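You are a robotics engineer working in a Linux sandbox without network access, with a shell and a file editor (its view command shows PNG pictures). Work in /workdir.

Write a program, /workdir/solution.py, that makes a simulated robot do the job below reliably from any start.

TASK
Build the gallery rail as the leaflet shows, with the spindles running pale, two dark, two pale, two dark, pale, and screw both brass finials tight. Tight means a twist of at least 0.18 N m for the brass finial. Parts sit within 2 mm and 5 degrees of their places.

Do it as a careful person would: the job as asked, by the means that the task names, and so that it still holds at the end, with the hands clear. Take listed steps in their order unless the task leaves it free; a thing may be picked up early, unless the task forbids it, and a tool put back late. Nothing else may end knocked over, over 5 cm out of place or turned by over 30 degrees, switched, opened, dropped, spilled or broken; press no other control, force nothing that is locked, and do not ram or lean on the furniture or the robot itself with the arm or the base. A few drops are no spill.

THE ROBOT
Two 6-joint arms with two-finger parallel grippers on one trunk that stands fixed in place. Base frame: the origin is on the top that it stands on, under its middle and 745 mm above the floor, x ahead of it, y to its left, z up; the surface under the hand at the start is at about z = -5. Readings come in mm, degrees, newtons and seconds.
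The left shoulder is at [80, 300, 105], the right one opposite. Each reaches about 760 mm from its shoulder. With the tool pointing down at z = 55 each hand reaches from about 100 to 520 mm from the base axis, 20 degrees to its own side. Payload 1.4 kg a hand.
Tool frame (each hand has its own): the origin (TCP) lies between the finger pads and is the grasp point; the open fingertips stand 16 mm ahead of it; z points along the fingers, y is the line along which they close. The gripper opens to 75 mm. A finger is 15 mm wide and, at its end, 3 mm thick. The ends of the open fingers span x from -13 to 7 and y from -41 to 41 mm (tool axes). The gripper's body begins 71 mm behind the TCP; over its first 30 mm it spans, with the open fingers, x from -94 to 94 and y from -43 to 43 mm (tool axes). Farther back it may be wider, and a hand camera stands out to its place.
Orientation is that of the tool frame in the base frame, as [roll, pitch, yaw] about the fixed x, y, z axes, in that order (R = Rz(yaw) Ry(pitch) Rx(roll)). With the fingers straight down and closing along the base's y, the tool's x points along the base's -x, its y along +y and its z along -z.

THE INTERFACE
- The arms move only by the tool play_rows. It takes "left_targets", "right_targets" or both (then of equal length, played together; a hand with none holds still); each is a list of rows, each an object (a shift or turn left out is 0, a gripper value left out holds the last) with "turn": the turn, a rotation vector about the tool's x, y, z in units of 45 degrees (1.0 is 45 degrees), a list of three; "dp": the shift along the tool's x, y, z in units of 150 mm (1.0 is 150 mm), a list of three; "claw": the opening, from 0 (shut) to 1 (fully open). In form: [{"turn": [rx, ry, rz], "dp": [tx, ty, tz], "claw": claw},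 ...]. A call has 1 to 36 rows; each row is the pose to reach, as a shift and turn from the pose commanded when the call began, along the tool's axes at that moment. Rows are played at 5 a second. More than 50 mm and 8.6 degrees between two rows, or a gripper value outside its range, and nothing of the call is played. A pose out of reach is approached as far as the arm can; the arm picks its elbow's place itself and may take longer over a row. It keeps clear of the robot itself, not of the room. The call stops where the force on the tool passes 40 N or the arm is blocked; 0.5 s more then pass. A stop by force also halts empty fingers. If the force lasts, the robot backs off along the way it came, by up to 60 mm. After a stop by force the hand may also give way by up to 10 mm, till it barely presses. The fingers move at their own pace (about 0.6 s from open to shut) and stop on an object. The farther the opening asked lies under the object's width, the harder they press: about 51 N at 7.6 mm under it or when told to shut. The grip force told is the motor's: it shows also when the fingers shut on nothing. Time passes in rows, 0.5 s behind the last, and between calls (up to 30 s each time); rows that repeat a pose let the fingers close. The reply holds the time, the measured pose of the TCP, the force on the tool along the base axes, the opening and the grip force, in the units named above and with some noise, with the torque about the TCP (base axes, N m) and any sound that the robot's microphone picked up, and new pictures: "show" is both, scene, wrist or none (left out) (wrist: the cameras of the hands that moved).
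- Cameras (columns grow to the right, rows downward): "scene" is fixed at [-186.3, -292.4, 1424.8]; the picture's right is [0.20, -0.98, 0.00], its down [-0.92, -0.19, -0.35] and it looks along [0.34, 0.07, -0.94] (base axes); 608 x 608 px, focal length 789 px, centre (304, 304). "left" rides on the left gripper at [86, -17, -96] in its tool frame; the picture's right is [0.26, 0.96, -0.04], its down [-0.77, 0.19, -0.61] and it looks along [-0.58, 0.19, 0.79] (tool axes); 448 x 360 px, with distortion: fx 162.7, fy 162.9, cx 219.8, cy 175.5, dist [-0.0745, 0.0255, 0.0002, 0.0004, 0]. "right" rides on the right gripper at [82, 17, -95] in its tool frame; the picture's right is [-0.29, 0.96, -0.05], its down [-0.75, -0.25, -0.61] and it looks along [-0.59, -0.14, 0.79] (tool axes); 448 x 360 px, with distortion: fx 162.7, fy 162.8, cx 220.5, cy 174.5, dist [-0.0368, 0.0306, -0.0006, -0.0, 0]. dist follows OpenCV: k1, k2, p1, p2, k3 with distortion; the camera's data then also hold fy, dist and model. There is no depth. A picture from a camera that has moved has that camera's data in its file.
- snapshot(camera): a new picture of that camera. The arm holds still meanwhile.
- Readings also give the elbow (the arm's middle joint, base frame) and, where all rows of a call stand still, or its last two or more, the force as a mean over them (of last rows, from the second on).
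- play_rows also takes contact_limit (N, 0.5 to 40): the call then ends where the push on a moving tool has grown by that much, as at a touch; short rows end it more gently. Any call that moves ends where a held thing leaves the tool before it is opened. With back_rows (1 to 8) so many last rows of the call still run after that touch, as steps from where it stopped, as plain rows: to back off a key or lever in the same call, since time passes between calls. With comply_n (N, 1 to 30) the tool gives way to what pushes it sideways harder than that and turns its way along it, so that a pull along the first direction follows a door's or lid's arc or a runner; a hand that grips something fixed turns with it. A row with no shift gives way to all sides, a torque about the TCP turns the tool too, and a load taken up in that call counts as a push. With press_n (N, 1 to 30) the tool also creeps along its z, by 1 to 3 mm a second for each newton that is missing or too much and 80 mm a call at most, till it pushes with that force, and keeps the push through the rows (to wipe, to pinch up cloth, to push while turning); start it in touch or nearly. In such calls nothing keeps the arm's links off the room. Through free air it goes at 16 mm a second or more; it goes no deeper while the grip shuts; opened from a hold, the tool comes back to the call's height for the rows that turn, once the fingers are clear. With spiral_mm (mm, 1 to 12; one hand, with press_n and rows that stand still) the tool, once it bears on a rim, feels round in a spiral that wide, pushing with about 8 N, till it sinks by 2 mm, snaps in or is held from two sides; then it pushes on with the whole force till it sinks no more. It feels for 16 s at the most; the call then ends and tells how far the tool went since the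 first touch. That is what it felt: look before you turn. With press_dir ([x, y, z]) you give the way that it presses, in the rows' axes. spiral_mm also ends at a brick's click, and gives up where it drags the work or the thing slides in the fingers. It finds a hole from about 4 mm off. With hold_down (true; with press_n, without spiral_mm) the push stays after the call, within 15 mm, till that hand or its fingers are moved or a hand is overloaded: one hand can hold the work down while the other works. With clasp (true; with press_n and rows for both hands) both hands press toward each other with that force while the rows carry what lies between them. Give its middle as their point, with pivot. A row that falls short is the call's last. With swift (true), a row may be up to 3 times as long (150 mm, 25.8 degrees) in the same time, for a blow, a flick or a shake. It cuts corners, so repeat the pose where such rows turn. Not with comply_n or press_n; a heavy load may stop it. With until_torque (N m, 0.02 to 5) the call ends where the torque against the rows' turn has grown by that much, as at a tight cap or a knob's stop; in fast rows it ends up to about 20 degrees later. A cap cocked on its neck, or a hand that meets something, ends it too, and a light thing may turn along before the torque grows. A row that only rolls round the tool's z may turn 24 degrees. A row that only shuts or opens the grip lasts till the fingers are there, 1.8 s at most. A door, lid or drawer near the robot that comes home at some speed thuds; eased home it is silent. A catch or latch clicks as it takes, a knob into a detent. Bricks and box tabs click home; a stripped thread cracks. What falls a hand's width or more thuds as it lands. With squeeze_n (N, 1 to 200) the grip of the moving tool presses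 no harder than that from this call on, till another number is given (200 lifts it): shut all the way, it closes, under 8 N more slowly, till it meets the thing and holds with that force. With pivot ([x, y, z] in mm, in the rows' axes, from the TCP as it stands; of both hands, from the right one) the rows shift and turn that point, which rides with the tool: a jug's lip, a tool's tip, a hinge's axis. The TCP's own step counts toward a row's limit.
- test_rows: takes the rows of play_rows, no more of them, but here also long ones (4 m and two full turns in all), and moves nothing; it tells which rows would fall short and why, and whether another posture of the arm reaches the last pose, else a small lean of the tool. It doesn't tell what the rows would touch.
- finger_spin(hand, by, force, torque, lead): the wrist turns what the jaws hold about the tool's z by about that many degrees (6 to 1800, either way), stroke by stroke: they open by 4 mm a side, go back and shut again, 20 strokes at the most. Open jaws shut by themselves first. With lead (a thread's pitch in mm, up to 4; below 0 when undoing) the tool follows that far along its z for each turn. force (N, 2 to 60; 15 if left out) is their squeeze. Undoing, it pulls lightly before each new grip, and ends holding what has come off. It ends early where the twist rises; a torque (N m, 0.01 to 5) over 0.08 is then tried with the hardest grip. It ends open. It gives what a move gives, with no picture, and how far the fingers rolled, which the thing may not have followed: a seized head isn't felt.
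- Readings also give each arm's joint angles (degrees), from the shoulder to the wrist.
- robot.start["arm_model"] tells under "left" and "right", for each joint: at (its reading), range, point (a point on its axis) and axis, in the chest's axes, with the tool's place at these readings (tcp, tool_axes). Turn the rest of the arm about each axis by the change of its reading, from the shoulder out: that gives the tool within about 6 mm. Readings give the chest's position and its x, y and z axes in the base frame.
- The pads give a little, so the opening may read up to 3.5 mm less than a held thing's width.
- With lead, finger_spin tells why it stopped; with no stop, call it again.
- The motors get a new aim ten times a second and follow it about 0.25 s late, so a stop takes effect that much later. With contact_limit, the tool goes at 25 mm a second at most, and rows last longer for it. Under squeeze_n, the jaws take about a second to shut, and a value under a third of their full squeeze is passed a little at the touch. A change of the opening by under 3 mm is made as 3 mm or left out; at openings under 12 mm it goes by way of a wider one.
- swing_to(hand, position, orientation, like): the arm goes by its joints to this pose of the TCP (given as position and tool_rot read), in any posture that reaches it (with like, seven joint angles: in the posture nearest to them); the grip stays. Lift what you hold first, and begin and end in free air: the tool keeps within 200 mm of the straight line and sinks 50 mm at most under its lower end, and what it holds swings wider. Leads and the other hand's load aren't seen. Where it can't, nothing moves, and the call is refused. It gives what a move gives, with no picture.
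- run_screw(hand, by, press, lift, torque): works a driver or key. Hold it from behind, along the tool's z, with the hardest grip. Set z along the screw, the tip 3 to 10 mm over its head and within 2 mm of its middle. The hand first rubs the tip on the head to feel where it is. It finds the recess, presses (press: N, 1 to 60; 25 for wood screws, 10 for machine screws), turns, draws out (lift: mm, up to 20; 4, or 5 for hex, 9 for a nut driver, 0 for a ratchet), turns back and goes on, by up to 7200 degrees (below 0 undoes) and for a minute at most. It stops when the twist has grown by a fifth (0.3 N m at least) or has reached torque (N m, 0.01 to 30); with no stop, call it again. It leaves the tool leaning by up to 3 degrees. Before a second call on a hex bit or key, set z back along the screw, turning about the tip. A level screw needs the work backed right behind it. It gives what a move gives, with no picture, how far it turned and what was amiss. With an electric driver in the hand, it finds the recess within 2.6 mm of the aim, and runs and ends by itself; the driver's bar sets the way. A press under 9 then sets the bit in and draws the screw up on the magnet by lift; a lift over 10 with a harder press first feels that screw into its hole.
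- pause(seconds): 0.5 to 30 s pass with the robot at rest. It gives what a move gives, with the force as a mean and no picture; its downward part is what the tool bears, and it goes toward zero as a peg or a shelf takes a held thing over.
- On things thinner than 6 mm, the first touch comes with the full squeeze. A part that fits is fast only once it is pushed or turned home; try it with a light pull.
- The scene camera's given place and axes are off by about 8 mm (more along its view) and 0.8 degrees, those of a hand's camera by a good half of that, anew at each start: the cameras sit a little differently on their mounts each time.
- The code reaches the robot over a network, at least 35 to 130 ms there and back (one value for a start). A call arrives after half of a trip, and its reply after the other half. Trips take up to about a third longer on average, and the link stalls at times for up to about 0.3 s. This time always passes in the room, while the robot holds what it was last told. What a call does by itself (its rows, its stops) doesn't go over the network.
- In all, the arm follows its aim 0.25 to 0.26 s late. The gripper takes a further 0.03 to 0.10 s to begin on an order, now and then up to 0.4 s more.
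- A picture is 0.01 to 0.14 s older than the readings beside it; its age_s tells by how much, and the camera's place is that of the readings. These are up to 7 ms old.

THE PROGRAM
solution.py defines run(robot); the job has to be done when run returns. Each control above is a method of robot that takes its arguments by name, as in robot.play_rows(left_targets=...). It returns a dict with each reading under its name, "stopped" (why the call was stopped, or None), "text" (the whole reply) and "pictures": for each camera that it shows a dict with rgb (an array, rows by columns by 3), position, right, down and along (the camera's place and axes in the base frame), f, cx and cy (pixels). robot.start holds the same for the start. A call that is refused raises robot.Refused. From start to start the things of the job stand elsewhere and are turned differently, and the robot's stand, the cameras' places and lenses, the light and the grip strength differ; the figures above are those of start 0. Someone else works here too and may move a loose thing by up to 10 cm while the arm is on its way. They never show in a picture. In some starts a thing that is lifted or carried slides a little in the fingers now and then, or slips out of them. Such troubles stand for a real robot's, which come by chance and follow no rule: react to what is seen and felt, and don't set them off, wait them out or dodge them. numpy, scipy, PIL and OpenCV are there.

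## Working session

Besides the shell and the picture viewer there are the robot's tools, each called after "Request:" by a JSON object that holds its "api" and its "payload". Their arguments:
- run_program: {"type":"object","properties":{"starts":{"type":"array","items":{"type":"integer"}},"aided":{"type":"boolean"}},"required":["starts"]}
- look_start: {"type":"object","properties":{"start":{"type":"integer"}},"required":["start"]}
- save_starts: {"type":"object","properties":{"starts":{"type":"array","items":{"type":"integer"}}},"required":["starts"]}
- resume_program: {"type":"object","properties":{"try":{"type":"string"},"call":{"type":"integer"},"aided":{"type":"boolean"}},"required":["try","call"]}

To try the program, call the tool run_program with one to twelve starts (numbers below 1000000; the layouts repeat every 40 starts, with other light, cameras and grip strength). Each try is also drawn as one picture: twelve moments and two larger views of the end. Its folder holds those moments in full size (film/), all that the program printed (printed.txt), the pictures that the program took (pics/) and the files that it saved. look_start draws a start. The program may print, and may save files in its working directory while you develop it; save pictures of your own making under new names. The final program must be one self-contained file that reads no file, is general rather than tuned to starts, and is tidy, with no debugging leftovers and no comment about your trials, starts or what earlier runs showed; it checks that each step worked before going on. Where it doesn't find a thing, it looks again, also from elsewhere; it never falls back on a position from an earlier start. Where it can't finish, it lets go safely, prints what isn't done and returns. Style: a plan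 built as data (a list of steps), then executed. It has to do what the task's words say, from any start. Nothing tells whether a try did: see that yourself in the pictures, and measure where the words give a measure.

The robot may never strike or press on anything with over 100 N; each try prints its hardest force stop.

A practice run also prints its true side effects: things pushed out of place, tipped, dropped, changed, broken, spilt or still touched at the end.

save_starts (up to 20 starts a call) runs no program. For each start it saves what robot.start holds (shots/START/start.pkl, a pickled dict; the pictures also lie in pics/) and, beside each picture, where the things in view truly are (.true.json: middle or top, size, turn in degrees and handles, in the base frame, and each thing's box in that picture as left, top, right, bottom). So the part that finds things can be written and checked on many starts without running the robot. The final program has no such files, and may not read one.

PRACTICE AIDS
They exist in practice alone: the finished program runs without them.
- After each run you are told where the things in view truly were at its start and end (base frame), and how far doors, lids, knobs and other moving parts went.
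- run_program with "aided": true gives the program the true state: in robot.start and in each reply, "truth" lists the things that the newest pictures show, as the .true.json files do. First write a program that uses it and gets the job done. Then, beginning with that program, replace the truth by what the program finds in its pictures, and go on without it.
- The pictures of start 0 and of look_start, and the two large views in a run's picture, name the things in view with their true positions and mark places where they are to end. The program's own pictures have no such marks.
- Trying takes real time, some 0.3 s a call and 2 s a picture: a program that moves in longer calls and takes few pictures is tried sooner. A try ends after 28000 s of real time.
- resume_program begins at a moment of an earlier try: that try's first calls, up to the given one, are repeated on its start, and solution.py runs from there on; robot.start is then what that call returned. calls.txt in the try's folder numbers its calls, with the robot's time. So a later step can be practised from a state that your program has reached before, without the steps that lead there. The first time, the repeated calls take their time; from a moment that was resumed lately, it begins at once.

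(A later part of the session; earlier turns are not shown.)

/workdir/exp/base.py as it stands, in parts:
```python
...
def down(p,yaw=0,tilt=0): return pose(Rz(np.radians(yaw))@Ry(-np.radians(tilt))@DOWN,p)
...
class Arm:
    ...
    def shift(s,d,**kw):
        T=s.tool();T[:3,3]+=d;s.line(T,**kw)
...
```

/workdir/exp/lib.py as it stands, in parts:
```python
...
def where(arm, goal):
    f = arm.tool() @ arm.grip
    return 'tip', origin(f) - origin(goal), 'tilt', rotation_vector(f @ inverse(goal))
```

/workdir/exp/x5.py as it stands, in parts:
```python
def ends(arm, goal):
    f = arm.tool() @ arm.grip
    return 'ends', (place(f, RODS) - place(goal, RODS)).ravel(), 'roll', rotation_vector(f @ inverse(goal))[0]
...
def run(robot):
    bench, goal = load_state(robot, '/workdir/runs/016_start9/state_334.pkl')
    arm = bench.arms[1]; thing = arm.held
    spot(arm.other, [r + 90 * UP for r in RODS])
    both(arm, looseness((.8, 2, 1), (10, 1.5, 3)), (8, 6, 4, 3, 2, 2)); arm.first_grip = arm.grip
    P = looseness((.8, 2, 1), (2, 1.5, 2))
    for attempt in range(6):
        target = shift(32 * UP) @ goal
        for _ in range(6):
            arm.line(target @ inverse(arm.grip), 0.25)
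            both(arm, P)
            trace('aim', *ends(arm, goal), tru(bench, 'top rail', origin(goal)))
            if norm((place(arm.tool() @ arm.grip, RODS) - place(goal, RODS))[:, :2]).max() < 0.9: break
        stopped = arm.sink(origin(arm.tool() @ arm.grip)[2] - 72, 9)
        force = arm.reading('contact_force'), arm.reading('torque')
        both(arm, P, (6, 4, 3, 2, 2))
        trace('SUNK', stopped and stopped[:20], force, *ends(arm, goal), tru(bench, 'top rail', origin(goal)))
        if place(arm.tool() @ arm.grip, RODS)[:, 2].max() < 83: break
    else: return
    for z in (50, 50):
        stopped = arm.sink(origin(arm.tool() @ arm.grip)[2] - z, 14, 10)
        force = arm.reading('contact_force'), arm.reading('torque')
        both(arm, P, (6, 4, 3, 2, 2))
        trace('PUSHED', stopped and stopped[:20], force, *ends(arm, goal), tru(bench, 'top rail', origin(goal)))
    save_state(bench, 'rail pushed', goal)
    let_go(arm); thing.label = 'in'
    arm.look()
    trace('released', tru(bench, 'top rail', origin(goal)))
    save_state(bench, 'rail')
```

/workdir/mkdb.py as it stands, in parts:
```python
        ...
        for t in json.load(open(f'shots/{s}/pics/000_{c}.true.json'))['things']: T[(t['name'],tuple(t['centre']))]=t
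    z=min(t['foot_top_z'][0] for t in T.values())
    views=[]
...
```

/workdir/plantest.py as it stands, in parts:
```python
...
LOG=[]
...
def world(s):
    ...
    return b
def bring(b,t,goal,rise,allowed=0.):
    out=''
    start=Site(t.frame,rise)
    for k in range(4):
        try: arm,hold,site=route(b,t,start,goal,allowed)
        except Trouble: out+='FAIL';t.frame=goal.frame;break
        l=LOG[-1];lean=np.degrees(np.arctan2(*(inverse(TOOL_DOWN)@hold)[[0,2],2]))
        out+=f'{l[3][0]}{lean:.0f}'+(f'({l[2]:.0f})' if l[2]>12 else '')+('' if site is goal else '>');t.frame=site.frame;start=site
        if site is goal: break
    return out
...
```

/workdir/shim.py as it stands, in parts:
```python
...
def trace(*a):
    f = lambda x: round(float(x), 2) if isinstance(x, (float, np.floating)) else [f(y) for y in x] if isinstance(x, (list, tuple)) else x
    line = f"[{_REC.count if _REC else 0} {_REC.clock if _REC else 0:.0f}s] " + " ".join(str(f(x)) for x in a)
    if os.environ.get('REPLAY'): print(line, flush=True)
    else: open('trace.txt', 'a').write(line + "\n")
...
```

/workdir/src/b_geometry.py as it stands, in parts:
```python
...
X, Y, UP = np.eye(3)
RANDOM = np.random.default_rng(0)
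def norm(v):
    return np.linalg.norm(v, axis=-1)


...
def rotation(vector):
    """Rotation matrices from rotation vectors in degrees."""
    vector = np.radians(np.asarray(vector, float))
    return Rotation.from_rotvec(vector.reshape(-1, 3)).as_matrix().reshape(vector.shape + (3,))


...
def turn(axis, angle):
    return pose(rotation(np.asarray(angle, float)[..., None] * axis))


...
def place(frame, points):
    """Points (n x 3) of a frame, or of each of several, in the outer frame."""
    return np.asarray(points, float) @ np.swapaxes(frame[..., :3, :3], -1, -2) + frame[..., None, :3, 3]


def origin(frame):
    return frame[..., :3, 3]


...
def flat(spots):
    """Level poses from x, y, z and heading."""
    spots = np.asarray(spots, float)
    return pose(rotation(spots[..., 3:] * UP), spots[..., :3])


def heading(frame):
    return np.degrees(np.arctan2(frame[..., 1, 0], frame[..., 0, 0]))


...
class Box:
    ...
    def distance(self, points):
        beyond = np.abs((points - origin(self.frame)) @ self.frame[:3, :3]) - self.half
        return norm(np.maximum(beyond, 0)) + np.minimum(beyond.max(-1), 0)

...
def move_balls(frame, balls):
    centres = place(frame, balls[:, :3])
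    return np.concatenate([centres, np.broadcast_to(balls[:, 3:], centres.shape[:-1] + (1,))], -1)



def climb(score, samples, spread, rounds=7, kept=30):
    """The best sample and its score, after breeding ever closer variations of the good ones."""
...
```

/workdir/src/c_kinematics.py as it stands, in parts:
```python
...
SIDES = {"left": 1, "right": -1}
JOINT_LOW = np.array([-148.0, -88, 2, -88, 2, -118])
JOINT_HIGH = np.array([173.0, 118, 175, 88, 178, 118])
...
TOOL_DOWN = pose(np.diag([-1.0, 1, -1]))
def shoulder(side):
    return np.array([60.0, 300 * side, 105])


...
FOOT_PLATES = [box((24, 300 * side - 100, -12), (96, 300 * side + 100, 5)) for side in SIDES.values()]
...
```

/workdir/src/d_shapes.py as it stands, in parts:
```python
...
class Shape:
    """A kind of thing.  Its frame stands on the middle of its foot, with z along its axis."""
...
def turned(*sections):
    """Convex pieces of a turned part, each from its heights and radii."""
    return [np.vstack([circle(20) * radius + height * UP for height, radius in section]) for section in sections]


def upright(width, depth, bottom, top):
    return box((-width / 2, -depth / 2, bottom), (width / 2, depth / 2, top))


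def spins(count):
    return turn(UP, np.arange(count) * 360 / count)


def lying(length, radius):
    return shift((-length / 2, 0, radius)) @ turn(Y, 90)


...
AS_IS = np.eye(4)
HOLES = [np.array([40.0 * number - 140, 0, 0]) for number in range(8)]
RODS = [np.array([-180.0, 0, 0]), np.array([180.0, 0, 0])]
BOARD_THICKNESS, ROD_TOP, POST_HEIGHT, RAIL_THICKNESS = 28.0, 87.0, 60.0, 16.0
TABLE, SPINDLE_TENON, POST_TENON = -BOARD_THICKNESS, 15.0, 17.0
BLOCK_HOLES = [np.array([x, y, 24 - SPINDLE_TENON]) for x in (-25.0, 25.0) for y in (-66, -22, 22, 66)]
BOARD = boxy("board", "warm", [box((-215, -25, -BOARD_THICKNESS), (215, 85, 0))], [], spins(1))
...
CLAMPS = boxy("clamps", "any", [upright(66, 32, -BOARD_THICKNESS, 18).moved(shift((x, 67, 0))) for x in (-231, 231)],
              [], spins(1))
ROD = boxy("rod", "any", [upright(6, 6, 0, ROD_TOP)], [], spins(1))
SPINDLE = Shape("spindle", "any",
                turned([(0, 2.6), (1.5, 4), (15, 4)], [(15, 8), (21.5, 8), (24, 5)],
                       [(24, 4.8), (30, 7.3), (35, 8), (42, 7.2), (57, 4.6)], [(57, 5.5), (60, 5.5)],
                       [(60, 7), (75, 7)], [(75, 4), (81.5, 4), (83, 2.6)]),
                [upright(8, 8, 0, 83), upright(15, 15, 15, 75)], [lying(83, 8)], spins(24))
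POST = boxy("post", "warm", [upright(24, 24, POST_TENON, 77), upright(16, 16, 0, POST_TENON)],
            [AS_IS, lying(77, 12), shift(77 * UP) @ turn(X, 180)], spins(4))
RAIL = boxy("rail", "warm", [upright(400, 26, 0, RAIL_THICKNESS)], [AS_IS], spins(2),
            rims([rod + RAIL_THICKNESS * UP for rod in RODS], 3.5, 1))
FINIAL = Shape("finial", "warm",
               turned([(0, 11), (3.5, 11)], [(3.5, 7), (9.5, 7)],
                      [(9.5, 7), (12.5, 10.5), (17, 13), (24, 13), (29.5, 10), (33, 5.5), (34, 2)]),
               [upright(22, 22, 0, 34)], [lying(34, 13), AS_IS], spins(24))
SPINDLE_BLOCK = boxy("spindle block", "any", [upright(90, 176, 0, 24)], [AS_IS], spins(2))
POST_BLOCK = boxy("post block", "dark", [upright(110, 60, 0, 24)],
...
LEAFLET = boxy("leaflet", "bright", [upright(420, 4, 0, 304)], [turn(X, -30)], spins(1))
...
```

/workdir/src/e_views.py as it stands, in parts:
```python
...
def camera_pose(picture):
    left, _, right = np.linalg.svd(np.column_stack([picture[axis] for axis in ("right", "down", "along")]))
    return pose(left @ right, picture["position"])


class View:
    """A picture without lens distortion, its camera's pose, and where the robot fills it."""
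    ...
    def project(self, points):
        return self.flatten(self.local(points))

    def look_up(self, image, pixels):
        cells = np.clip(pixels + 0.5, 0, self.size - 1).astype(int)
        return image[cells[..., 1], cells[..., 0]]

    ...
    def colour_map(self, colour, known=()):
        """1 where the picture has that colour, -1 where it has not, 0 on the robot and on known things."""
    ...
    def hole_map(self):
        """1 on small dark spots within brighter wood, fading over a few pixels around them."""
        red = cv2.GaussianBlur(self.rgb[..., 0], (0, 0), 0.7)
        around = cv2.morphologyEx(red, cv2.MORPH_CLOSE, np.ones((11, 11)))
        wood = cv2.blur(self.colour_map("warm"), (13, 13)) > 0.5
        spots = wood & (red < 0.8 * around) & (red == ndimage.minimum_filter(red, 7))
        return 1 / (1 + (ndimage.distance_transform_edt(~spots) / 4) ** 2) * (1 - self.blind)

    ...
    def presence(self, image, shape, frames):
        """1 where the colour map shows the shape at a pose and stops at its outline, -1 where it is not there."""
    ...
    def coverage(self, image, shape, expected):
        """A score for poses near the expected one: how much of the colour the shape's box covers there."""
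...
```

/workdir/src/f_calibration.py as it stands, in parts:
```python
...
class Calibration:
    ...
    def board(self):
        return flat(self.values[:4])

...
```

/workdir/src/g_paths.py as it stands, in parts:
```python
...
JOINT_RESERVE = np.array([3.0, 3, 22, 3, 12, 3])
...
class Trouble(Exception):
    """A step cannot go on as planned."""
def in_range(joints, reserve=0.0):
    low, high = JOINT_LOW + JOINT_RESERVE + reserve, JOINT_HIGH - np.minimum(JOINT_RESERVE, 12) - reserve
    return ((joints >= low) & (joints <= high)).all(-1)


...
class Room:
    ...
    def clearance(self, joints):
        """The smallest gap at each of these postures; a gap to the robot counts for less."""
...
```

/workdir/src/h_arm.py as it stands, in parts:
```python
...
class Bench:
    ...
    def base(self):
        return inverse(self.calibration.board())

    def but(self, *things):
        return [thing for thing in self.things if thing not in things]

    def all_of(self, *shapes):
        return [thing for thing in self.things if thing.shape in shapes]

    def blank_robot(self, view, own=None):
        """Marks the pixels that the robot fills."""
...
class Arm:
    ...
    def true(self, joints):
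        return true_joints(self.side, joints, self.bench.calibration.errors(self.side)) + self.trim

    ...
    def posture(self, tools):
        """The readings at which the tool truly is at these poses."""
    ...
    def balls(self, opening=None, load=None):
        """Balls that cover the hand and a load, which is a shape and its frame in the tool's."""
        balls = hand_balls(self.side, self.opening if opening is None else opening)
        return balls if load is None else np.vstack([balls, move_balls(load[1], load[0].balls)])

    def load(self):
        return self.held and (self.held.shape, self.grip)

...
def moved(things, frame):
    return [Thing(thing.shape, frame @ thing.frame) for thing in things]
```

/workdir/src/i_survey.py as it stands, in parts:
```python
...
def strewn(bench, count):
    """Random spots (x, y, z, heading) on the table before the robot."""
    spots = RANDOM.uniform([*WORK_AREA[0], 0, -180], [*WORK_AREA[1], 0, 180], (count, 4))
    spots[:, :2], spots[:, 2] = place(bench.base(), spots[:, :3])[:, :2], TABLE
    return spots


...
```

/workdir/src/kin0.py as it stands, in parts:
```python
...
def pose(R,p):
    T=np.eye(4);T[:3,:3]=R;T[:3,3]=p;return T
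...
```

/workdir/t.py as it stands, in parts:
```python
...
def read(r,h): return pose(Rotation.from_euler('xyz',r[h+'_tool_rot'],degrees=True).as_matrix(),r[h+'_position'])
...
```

View /workdir/v/a.png

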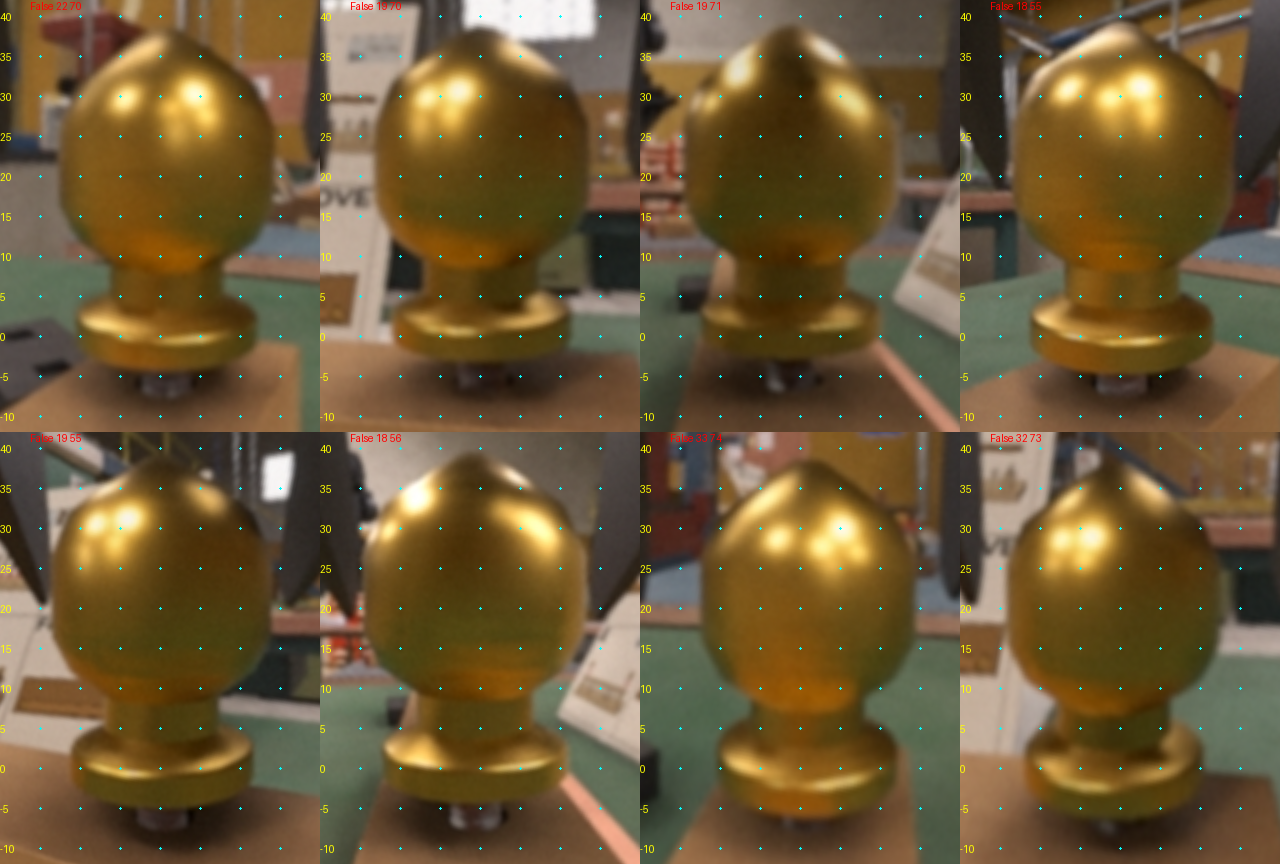

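```bash
cd /workdir && python - <<'EOF'
s=open('src/d_shapes.py').read()
old=s[s.index('FINIAL = Shape'):s.index('SPINDLE_BLOCK =')]
new='''FINIAL = Shape("finial", "warm",
               turned([(0, 11), (3, 11), (5, 7)], [(5, 7), (10, 7)],
                      [(10, 7), (13.5, 11), (17.5, 13), (26, 13), (30.5, 11), (34, 7), (38, 0.8)]),
               [upright(22, 22, 0, 36)], [lying(38, 13), AS_IS], spins(24))
'''
open('src/d_shapes.py','w').write(s.replace(old,new))
import pickle,collections,numpy as np
DB=pickle.load(open('db.pkl','rb'));C=collections.Counter()
for s in DB if isinstance(DB,dict) else range(40):
    for t in DB[s]['things']: C[(t['name'].split()[-1] if 'block' not in t['name'] else t['name'],t['tilt'],t['foot_top_z'][0])]+=1
print(sorted(C.items()))
for s in range(40):
    b=DB[s]['board'];r=[t for t in DB[s]['things'] if t['name']=='top rail'][0]
    print(s,np.round(b[[0,1,3]]),r['centre'][:2],r['yaw'],end=' | ' if s%3<2 else '\n')
EOF
cat mkdb.py t6.py
```

```text
[(('finial', 90, -10.0), 2), (('finial', 90, -9.0), 6), (('finial', 90, -8.0), 8), (('finial', 90, -7.0), 4), (('finial', 90, -6.0), 8), (('finial', 90, -5.0), 8), (('finial', 90, -4.0), 13), (('finial', 90, -3.0), 6), (('finial', 90, -2.0), 5), (('finial', 90, -1.0), 11), (('finial', 90, 0.0), 6), (('leaflet', 0, -9.0), 3), (('leaflet', 0, -8.0), 4), (('leaflet', 0, -7.0), 2), (('leaflet', 0, -6.0), 3), (('leaflet', 0, -5.0), 4), (('leaflet', 0, -4.0), 7), (('leaflet', 0, -3.0), 3), (('leaflet', 0, -2.0), 2), (('leaflet', 0, -1.0), 5), (('leaflet', 0, 0.0), 3), (('post', 0, -10.0), 2), (('post', 0, -9.0), 6), (('post', 0, -8.0), 7), (('post', 0, -7.0), 4), (('post', 0, -6.0), 8), (('post', 0, -5.0), 8), (('post', 0, -4.0), 12), (('post', 0, -3.0), 6), (('post', 0, -2.0), 6), (('post',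 0, -1.0), 12), (('post', 0, 0.0), 5), (('post', 90, -4.0), 2), (('post block', 0, -9.0), 3), (('post block', 0, -8.0), 2), (('post block', 0, -7.0), 1), (('post block', 0, -6.0), 3), (('post block', 0, -5.0), 4), (('post block', 0, -4.0), 4), (('post block', 0, -3.0), 3), (('post block', 0, -2.0), 2), (('post block', 0, -1.0), 4), (('post block', 0, 0.0), 2), (('post block', 90, -10.0), 1), (('post block', 90, -8.0), 2), (('post block', 90, -1.0), 2), (('post block', 90, 0.0), 1), (('post block', 180, -7.0), 1), (('post block', 180, -6.0), 1), (('post block', 180, -4.0), 3), (('post block', 180, -2.0), 1), (('rail', 0, -10.0), 1), (('rail', 0, -9.0), 3), (('rail', 0, -8.0), 4), (('rail', 0, -7.0), 2), (('rail', 0, -6.0), 4), (('rail', 0, -5.0), 4), (('rail', 0, -4.0), 7), (('rail', 0, -3.0), 3), (('rail', 0, -2.0), 3), (('rail', 0, -1.0), 6), (('rail', 0, 0.0), 3), (('spindle', 0, -1.0), 8), (('spindle', 0, 0.0), 24), (('spindle', 0, 1.0), 32), (('spindle', 0, 2.0), 16), (('spindle', 0, 3.0), 32), (('spindle', 0, 4.0), 32), (('spindle', 0, 5.0), 56), (('spindle', 0, 6.0), 24), (('spindle', 0, 7.0), 24), (('spindle', 0, 8.0), 48), (('spindle', 0, 9.0), 24), (('spindle block', 0, -10.0), 1), (('spindle block', 0, -9.0), 3), (('spindle block', 0, -8.0), 4), (('spindle block', 0, -7.0), 2), (('spindle block', 0, -6.0), 4), (('spindle block', 0, -5.0), 4), (('spindle block', 0, -4.0), 7), (('spindle block', 0, -3.0), 3), (('spindle block', 0, -2.0), 3), (('spindle block', 0, -1.0), 6), (('spindle block', 0, 0.0), 3)]
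0 [ 270. -189.  -86.] [436.0, -233.0] 109.0 | 1 [ 238. -149. -105.] [339.0, -232.0] -107.0 | 2 [ 421. -265.  -47.] [458.0, -97.0] -42.0
3 [ 407. -270.  -53.] [546.0, -179.0] -55.0 | 4 [289.  22. -75.] [435.0, -8.0] 112.0 | 5 [ 265. -258.  -98.] [440.0, -186.0] -98.0
6 [ 354. -125.  -83.] [500.0, -170.0] -76.0 | 7 [ 265. -155.  -95.] [473.0, -124.0] -95.0 | 8 [ 353.  170. -101.] [494.0, 156.0] -102.0
9 [300. -83. -91.] [214.0, -57.0] 88.0 | 10 [ 356. -199.  -76.] [487.0, -247.0] -71.0 | 11 [334. -10. -79.] [444.0, 56.0] -82.0
12 [ 312. -213.  -91.] [410.0, -172.0] 88.0 | 13 [ 362. -151.  -78.] [518.0, -163.0] -81.0 | 14 [311. 262. -93.] [458.0, 292.0] -86.0
15 [261. -32. -75.] [211.0, -174.0] -66.0 | 16 [ 369. -225.  -77.] [463.0, -260.0] -92.0 | 17 [295. 212. -75.] [401.0, 187.0] -84.0
18 [317. 168. -90.] [174.0, -38.0] 115.0 | 19 [ 341. -139.  -91.] [235.0, -178.0] 82.0 | 20 [321. -71. -96.] [395.0, -59.0] -94.0
21 [ 282.   47. -102.] [435.0, -19.0] -92.0 | 22 [ 291. -235.  -84.] [430.0, -168.0] -74.0 | 23 [317. -36. -84.] [171.0, -11.0] -84.0
24 [ 306. -247.  -96.] [468.0, -181.0] -98.0 | 25 [347. -96. -84.] [494.0, -143.0] -90.0 | 26 [333. -45. -80.] [470.0, -77.0] -80.0
27 [ 259. -284. -100.] [401.0, -269.0] -89.0 | 28 [312. 260. -92.] [444.0, 242.0] -100.0 | 29 [325. -25. -89.] [443.0, -75.0] -102.0
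30 [ 362. -159.  -79.] [489.0, -105.0] -84.0 | 31 [ 345. -169.  -50.] [467.0, -103.0] -43.0 | 32 [ 278. -208.  -96.] [428.0, -267.0] -96.0
33 [311. -72. -95.] [437.0, -148.0] -88.0 | 34 [ 347. -101.  -76.] [486.0, -9.0] 105.0 | 35 [355. 190. -91.] [481.0, 201.0] -105.0
36 [344. -90. -78.] [197.0, -63.0] 101.0 | 37 [ 342. -247.  -59.] [454.0, -204.0] -53.0 | 38 [298. -98. -93.] [447.0, -57.0] -95.0
39 [ 301. -219.  -92.] [487.0, -220.0] 86.0 | from dev import *
import json,types
globals().update(mods())
trace=lambda *a:None
import sys;sys.modules['sol'].trace=trace;sys.modules['sol'].seen=trace
DB={};ims=[]
for s in range(40):
    st=pickle.load(open(f'shots/{s}/start.pkl','rb'))
    b=Bench(types.SimpleNamespace(start=st))
    T={}
    for c in ('scene','left','right'):
        for t in json.load(open(f'shots/{s}/pics/000_{c}.true.json'))['things']: T[(t['name'],tuple(t['centre']))]=t
    z=min(t['foot_top_z'][0] for t in T.values())
    views=[]
    for c in ('scene','left','right'):
        p=st['pictures'][c];v=View(p,b.base()@camera_pose(p));b.blank_robot(v,next((a for a in b.arms if a.name==c),None));views.append(v)
    images=[v.colour_map('warm') for v in views]
    spots=RANDOM.uniform([100,-500,z+5,-150],[600,500,z+5,-30],(12000,4))
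    spot,cl=climb(lambda x:sum(w*v.presence(i,BOARD,flat(x)) for w,v,i in zip((2,1,1),views,images)),spots,[20,20,0,6])
    spot[2]=z+28;DB[s]=dict(board=spot,things=list(T.values()))
    B=flat(spot);r=[round(min(norm(p[:2]-shoulder(k)[:2]) for k in (1,-1))) for p in place(B,[RODS[0],0*X,RODS[1]])]
    print(s,spot.round(),round(cl,1),r,end=' | ' if s%2==0 else '\n')
pickle.dump(DB,open('db.pkl','wb'))
from plantest import *
def why(b,t,site):
    H=HANDLING[t.shape]
    for arm in b.arms:
        tools=site.frame@t.shape.twins[:,None]@H.holds
        st=[tools,tools@shift(-STAND_OFF*UP),shift(site.rise*UP)@tools];P=arm.posture(np.array(st))
        viol=np.maximum(JOINT_LOW+JOINT_RESERVE+2-P,P-JOINT_HIGH+np.minimum(JOINT_RESERVE,12)+2)
        room=arm.room(H.width+11,without=[t])
        for h in range(len(H.holds)):
            v=viol[:,:,h].max((0,2));k=v.argmin()
            if v[k]<15:
                s_,j=np.unravel_index(viol[:,k,h].argmax(),(3,6))
                print(arm.name,h,'viol %.0f st%d J%d'%(v[k],s_,j+1),P[0,k,h].round(),room.clearance(P[:,k,h]).round(1))
if __name__=='__main__':
  b=world(0)
  print([(t.shape.name,t.frame[:3,3].round()) for t in b.things if t.shape in (POST,FINIAL,POST_BLOCK,LEAFLET)])
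  for t in b.all_of(POST): why(b,t,Site(t.frame));print()
```

```bash
cd /workdir && cat > mkdb2.py <<'EOF'
from plantest import *
for s in range(40):
    b=world(s);st=b.robot.start;p=st['pictures']['scene'];v=View(p,b.base()@camera_pose(p));b.blank_robot(v)
    T=[t for t in json.load(open(f'shots/{s}/pics/000_scene.true.json'))['things'] if 'box' in t and 'leaflet' not in t['name']]
    e=np.median([np.reshape(t['box'],(2,2)).mean(0)-.5-v.project(place(b.base(),[t['centre']])[0]) for t in T],0);v.centre=v.centre+e
    known=b.but(*b.all_of(BOARD,CLAMPS,ROD,LEAFLET));im=v.colour_map('warm',known);holes=v.hole_map()
    cov=v.coverage(im,BOARD,AS_IS)
    sc=lambda x:cov(flat(x))+v.presence(im,BOARD,flat(x))+v.look_up(holes,v.project(place(flat(x),HOLES))).mean(-1)
    spot,cl=climb(sc,RANDOM.normal(size=(1500,4))*(40,30,0,8),[10,10,0,3],kept=20)
    B=b.calibration.board()@flat(spot);DB[s]['board']=np.array([*origin(B),heading(B)])
    r=[round(min(norm(p[:2]-shoulder(k)[:2]) for k in (1,-1))) for p in place(B,[RODS[0],0*X,RODS[1]])]
    print(s,DB[s]['board'][[0,1,3]].round(),round(cl,1),r,end=' | ' if s%3<2 else '\n')
pickle.dump(DB,open('db.pkl','wb'))
EOF
cp db.pkl db0.pkl; python mkdb2.py
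```

```text
0 [ 247. -206.  -83.] 2.3 [319, 210, 226] | 1 [ 230. -159. -100.] 2.2 [346, 221, 144] | 2 [ 408. -253.  -45.] 1.5 [282, 351, 481]
3 [ 395. -262.  -51.] 1.8 [285, 337, 459] | 4 [280.   1. -76.] 2.2 [215, 371, 293] | 5 [ 260. -254.  -99.] 2.2 [319, 205, 218]
6 [ 346. -117.  -83.] 2.4 [357, 339, 307] | 7 [ 289. -133.  -95.] 1.9 [354, 283, 212] | 8 [ 362.  179. -101.] 2.7 [341, 325, 400]
9 [327. -82. -91.] 2.7 [337, 345, 267] | 10 [ 348. -216.  -78.] 2.6 [361, 300, 338] | 11 [329.  -1. -79.] 2.1 [266, 402, 326]
12 [ 292. -206.  -92.] 2.7 [363, 251, 243] | 13 [ 368. -165.  -78.] 2.3 [396, 336, 346] | 14 [310. 292. -93.] 2.1 [311, 251, 306]
15 [258. -29. -75.] 2.8 [217, 335, 263] | 16 [ 332. -256.  -84.] 2.2 [338, 275, 320] | 17 [268. 201. -77.] 2.1 [184, 231, 371]
18 [309. 151. -90.] 2.7 [251, 290, 368] | 19 [ 337. -127.  -88.] 2.7 [367, 327, 282] | 20 [280. -74. -91.] 2.6 [296, 316, 222]
21 [ 282.   55. -103.] 2.7 [271, 331, 256] | 22 [ 276. -227.  -87.] 2.8 [326, 228, 251] | 23 [325. -35. -86.] 2.8 [297, 375, 290]
24 [ 296. -244.  -96.] 2.5 [347, 243, 250] | 25 [341. -94. -85.] 2.7 [341, 349, 298] | 26 [337. -55. -79.] 2.7 [302, 370, 317]
27 [ 254. -290. -100.] 2.3 [294, 195, 233] | 28 [318. 259. -95.] 2.4 [307, 261, 328] | 29 [327. -21. -98.] 2.6 [325, 386, 262]
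30 [ 354. -168.  -79.] 2.2 [390, 322, 332] | 31 [ 355. -175.  -49.] 2.3 [314, 320, 413] | 32 [ 277. -206.  -96.] 2.7 [361, 237, 216]
33 [305. -85. -97.] 2.7 [339, 326, 225] | 34 [352. -94. -77.] 2.3 [333, 358, 335] | 35 [351. 211. -95.] 2.4 [320, 304, 384]
36 [345. -96. -78.] 2.1 [332, 351, 323] | 37 [ 344. -255.  -57.] 2.1 [270, 288, 397] | 38 [ 293. -119.  -95.] 2.6 [344, 294, 218]
39 [ 317. -215.  -92.] 2.1 [374, 271, 267] | 
```

```bash
cd /workdir && cat > src/j_routes.py <<'EOF'

# ----------------------------------------------------------------------------- choosing grips

STAND_OFF, FINGER_PLAY = 50.0, 11.0


def hold(spot, lean, short=0.0, skew=(0, 0, 0)):
    """The tool's frame in a thing's; a negative lean brings the camera toward its foot, for a good view."""
    return shift(spot) @ pose(rotation(skew)) @ TOOL_DOWN @ turn(Y, lean) @ shift(-short * UP)


def leaning_cost(lean):
    return abs(lean + 15) / (10 if lean > 0 else 20)


class Handling:
    """The holds for a kind of thing, with their costs; rough ones only serve to fetch it nearer."""

    def __init__(self, width, exact, rough=()):
        self.width = width
        self.holds, self.costs = map(np.array, zip(*exact, *rough))
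        self.rough = np.arange(len(self.holds)) >= len(exact)


BARREL = 22 * UP
HANDLING = {
    SPINDLE: Handling(12.5, [(hold(66 * UP, lean), leaning_cost(lean)) for lean in (-45, -30, -15, 0, 12)]
                      + [(hold(66 * UP, lean, 11), 6) for lean in (-62, 48)],
                      [(hold(36 * UP, lean, 11), 2) for lean in (-130, -110, -90, 50, 70, 90)]),
    POST: Handling(23.5, [(hold(58 * UP, lean, 3), leaning_cost(lean)) for lean in (-60, -45, -30, -15, 0, 15, 30)]
                   + [(hold(60 * UP, lean, 8), 5) for lean in (-62, 48)],
                   [(hold(42 * UP, lean, 8), 2) for lean in (-130, -110, -90, 50, 70, 90)]
                   + [(hold(30 * UP, 118, 8), 4)]
                   + [(hold(55 * UP, lean, 0, skew * UP), 8) for lean in (-60, -40) for skew in (-20, 20)]),
    RAIL: Handling(25.4, [(hold((along, 0, 19), lean), abs(along) / 5 + abs(lean) / 10)
                          for along in (0, -25, 25) for lean in (-25, -12, 0, 12)],
                   [(hold((0, 0, 8), 0, 13, skew * X), 8 + abs(skew) / 2) for skew in (-14, -7, 7, 14)]),
    FINIAL: Handling(25.0, [(hold(BARREL, lean, 7), 0 if lean < 0 else 2) for lean in (-74, -62, -20, 0, 20, 47, 58)],
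                     [(hold(BARREL, lean, 7), 0) for lean in (-133, -110, -90, 72, 90, 110)]
                     + [(hold(BARREL, lean, 7, skew * X), 8) for lean in (-133, 47) for skew in (-20, 20)]),
}


@dataclass
class Site:
    """Where a thing rests, and at which heights above that it has to find its way into or onto something."""
    frame: np.ndarray
    mouths: tuple = ()

    @property
    def rise(self):
        return max([SPINDLE_TENON, *self.mouths]) + 13


SEATS = {
    SPINDLE: [Site(shift(hole - SPINDLE_TENON * UP), (SPINDLE_TENON,)) for hole in HOLES],
    POST: [Site(shift(rod - POST_TENON * UP), (ROD_TOP + POST_TENON, POST_TENON)) for rod in RODS],
    RAIL: [Site(shift(POST_HEIGHT * UP), (ROD_TOP - POST_HEIGHT, TOP_TENON))],
    FINIAL: [Site(shift(rod + (ROD_TOP - LEAD_IN) * UP), (LEAD_IN,)) for rod in RODS],
}


def site_of(thing):
    """Where a thing is now; over one of its seats, it has to rise past that seat's mouths."""
    for seat in SEATS[thing.shape]:
        offset = origin(thing.frame) - origin(seat.frame)
        if norm(offset[:2]) < 5:
            return Site(thing.frame, (seat.mouths[0] - offset[2],))
    return Site(thing.frame)


def strain(postures):
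    """A cost for postures with joints near their ends."""
    room = np.minimum(postures - JOINT_LOW - JOINT_RESERVE, JOINT_HIGH - postures)
    return (np.maximum(1 - room / (15, 15, 25, 12, 25, 25), 0) ** 2).sum(-1) * 3


def access(arm, thing, site, holds, leeway=0):
    """What it costs the arm to take or put the thing there, for each of its twins and each hold."""
    tools = site.frame @ thing.shape.twins[:, None] @ holds
    stations = [tools, tools @ shift(-STAND_OFF / 2 * UP), tools @ shift(-STAND_OFF * UP), shift(site.rise * UP) @ tools]
    postures = arm.posture(np.array(stations))
    good = in_range(postures, 2 - leeway).all(0) & (tools[..., 2, 2] < -0.25)
    room = arm.room(HANDLING[thing.shape].width + FINGER_PLAY, without=[thing])
    hands = move_balls(tools[good], room.carried)
    good[good] = (hands[..., 2] - hands[..., 3]).min(-1) > TABLE - leeway
    costs = np.full(good.shape, np.inf)
    if good.any():
        postures = postures[:, good]
        gaps = room.clearance(arm.true(postures.reshape(-1, 6))).reshape(len(stations), -1)
        tightness = 4 / np.maximum(gaps, 1).min(0) + 10 / np.maximum(gaps[2:], 1).min(0)
        costs[good] = np.where(gaps.min(0) > 1 - leeway, tightness + strain(postures).max(0), np.inf)
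        costs[good] += np.abs(postures[0, :, 5]) / 200
    return costs


def options(bench, thing, site):
    """The least cost of each hold for each arm."""
    handling = HANDLING[thing.shape]
    costs = np.array([access(arm, thing, site, handling.holds).min(0) for arm in bench.arms]) + handling.costs / 2
    return np.where(handling.rough & bool(site.mouths), np.inf, costs)


def table_sites(bench, thing, stances, count):
    """Free places on the table, within easy reach, where the thing can be put down."""
    spots = strewn(bench, 150 * count)
    base = place(bench.calibration.board(), spots[:, :3])
    reach = np.minimum(*(norm((base - shoulder(side))[:, :2]) for side in SIDES.values()))
    spots = spots[(reach > 130) & (reach < 430) & (base[:, 0] > 140) & (np.abs(base[:, 1]) < 520)]
    frames = flat(spots) @ np.array([stances[number % len(stances)] for number in range(len(spots))])
    points = place(frames, thing.shape.balls[:, :3])
    boxes = [part for each in bench.but(thing) for part in each.boxes()] + [part.moved(bench.base()) for part in FOOT_PLATES]
    gaps = np.min([part.distance(points).min(-1) for part in boxes], 0)
    inside = place(bench.calibration.board(), points)[..., 0].min(-1) > 110
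    return [Site(frame) for frame in frames[inside & (gaps > (35 if thing.shape is RAIL else 60))][:count]]


def route(bench, thing, goal):
    """The first leg of the cheapest way to bring a thing to a site: arm, hold and where that leg ends."""
    here, there = options(bench, thing, site_of(thing)), options(bench, thing, goal)
    legs = [((here + there).min(), here + there, goal)]
    if legs[0][0] > 14:
        sites = table_sites(bench, thing, thing.shape.stances[:2 if thing.shape is POST else 1], 40)
        if thing.shape is SPINDLE:
            taken = np.array([origin(each.frame) for each in bench.all_of(SPINDLE)])
            sites += [seat for seat in SEATS[SPINDLE] if norm(taken - origin(seat.frame)).min() > 20]
        middles = [options(bench, thing, site) for site in sites]
        onward = [(middle + there).min() for middle in middles]
        for site, middle, rest in zip(sites, middles, onward):
            detours = [(middle + other).min() + further + 8 for other, further in zip(middles, onward)]
            legs.append(((here + middle).min() + min(rest, *detours) + 8, here + middle, site))
    total, choices, site = min(legs, key=lambda leg: leg[0])
    if not np.isfinite(total):
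        raise Trouble(f"no arm can bring the {thing.shape.name} to its place")
    arm, index = np.unravel_index(choices.argmin(), choices.shape)
    trace("route", thing.shape.name, total, bench.arms[arm].name, index, "direct" if site is goal else origin(site.frame))  # dev
    return bench.arms[arm], HANDLING[thing.shape].holds[index], site
EOF
python - <<'EOF'
s=open('src/d_shapes.py').read()
s=s.replace("TABLE, SPINDLE_TENON, POST_TENON = -BOARD_THICKNESS, 15.0, 17.0","TABLE, SPINDLE_TENON, TOP_TENON, POST_TENON = -BOARD_THICKNESS, 15.0, 8.0, 17.0\nLEAD_IN, PITCH = 5.0, 1.0       # how far a finial slips over its rod unturned, and how far a turn takes it")
open('src/d_shapes.py','w').write(s)
s=open('plantest.py').read()
s=s[:s.index('def bring')]+'''def bring(b,t,goal):
    out=''
    for k in range(4):
        try: arm,h,site=route(b,t,goal)
        except Trouble:
            out+='FAIL'+'s'*(not np.isfinite(options(b,t,site_of(t)).min()))+'g'*(not np.isfinite(options(b,t,goal).min()));t.frame=goal.frame;break
        l=LOG[-1]
        out+=f'{l[3][0]}{l[4]}'+('!' if HANDLING[t.shape].costs[l[4]]>=8 else '')+(f'({l[2]:.0f})' if l[2]>9 and site is goal else '')+('' if site is goal else '>');t.frame=site.frame
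        if site is goal: break
    return out
if __name__=='__main__':
  for s in (map(int,sys.argv[1:]) if sys.argv[1:] else range(40)):
    t0=time.time();b=world(s);o=[]
    for shape in (POST,SPINDLE,RAIL,FINIAL):
        for t,seat in zip(sorted(b.all_of(shape),key=lambda t:t.frame[0,3]),SEATS[shape]):
            r=bring(b,t,seat)
            if shape is not SPINDLE or len(r)>2: o.append(r)
        o.append('|')
    print(s,' '.join(o),f'{time.time()-t0:.0f}s',flush=True)
'''
open('plantest.py','w').write(s)
EOF
python plantest.py $(seq 0 19) > /tmp/p1 & python plantest.py $(seq 20 39) > /tmp/p2; wait; cat /tmp/p1 /tmp/p2
```

```text
0 r3 r3 | | r2 | r7>l1 r6 | 2s
1 l2 FAILg | | r2 | r0 | 2s
2 r3 r2 | | r1 | FAILs FAILs | 3s
3 r2 r0 | | r0 | r1 r5 | 1s
4 r3>l3 r3 | | l1 | r13!>r0 r8>r1 | 4s
5 r3 | | r1 | FAILs r0>r1 | 3s
6 l2 r3 | | r1 | r11>l0 | 2s
7 r2 r12>l3>r3 | | r1 | r12>r0 r12>r1 | 5s
8 l3 r2 | | l2 | l6 r1 | 1s
9 r2 r3 | | r1 | r0 r9>r1 | 2s
10 r3 r2 | | r2 | r12>r1 r7>r0 | 3s
11 l3 r3 | | l1 | FAILs | 2s
12 r4>l2 r3 | | r2 | r0 r1 | 2s
13 r2 r3 | | r3 | r13!>r9>r0 r15!>r1 | 4s
14 l3 l2 | | l2 | FAILs l0 | 2s
15 l3 r2 | | l1 | r9>r0 r9>r1 | 4s
16 r2 r3 | | r2 | FAILs r6 | 3s
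17 FAILg r2 | | l2 | r11>r0 r5 | 3s
18 r3>l3 r2 | | l1 | l5 r0 | 2s
19 r2 r3 | | r1 | r9>r1 r1 | 2s
20 l12>l3 r3 | | r1 | r12>r1 r1 | 3s
21 l3 r3 | | r1 | r11>r1 l13!>l0 | 3s
22 r3 r3 | | r2 | r16!>r0 r9>r1 | 3s
23 r1 r3 | | r1 | r1 r5 | 1s
24 r3 r3 | | r2 | r1 r1 | 1s
25 r2 r3 | | r1 | l12>l1 r0 | 2s
26 l3 r3 | | r1 | r5 FAILs | 2s
27 r3 r3 | | r1 | l7>l0 r12>r1 | 3s
28 l3 l3 | | l2 | l9>l1 r1 | 2s
29 r1 r3 | | r1 | r1 FAILs | 2s
30 r2 r3 | | r2 | r7>r0 r5 | 2s
31 r3 r2 | | r1 | r5 FAILs | 2s
32 r3 r3 | | r2 | FAILs FAILs | 3s
33 r2 r3 | | r1 | r5 r9>r1 | 2s
34 r2 | | l0 | r1 r9>r0 | 2s
35 l3 l2 | | l2 | l9>l0 r1 | 2s
36 r2 r3 | | r3 | r0 r0 | 1s
37 r3 r16!>r2 | | r1 | r11>r1 r5 | 3s
38 l2 r3 | | r1 | FAILs r1 | 3s
39 r2 r3 | | r2 | r12>r0 r5 | 3s
```

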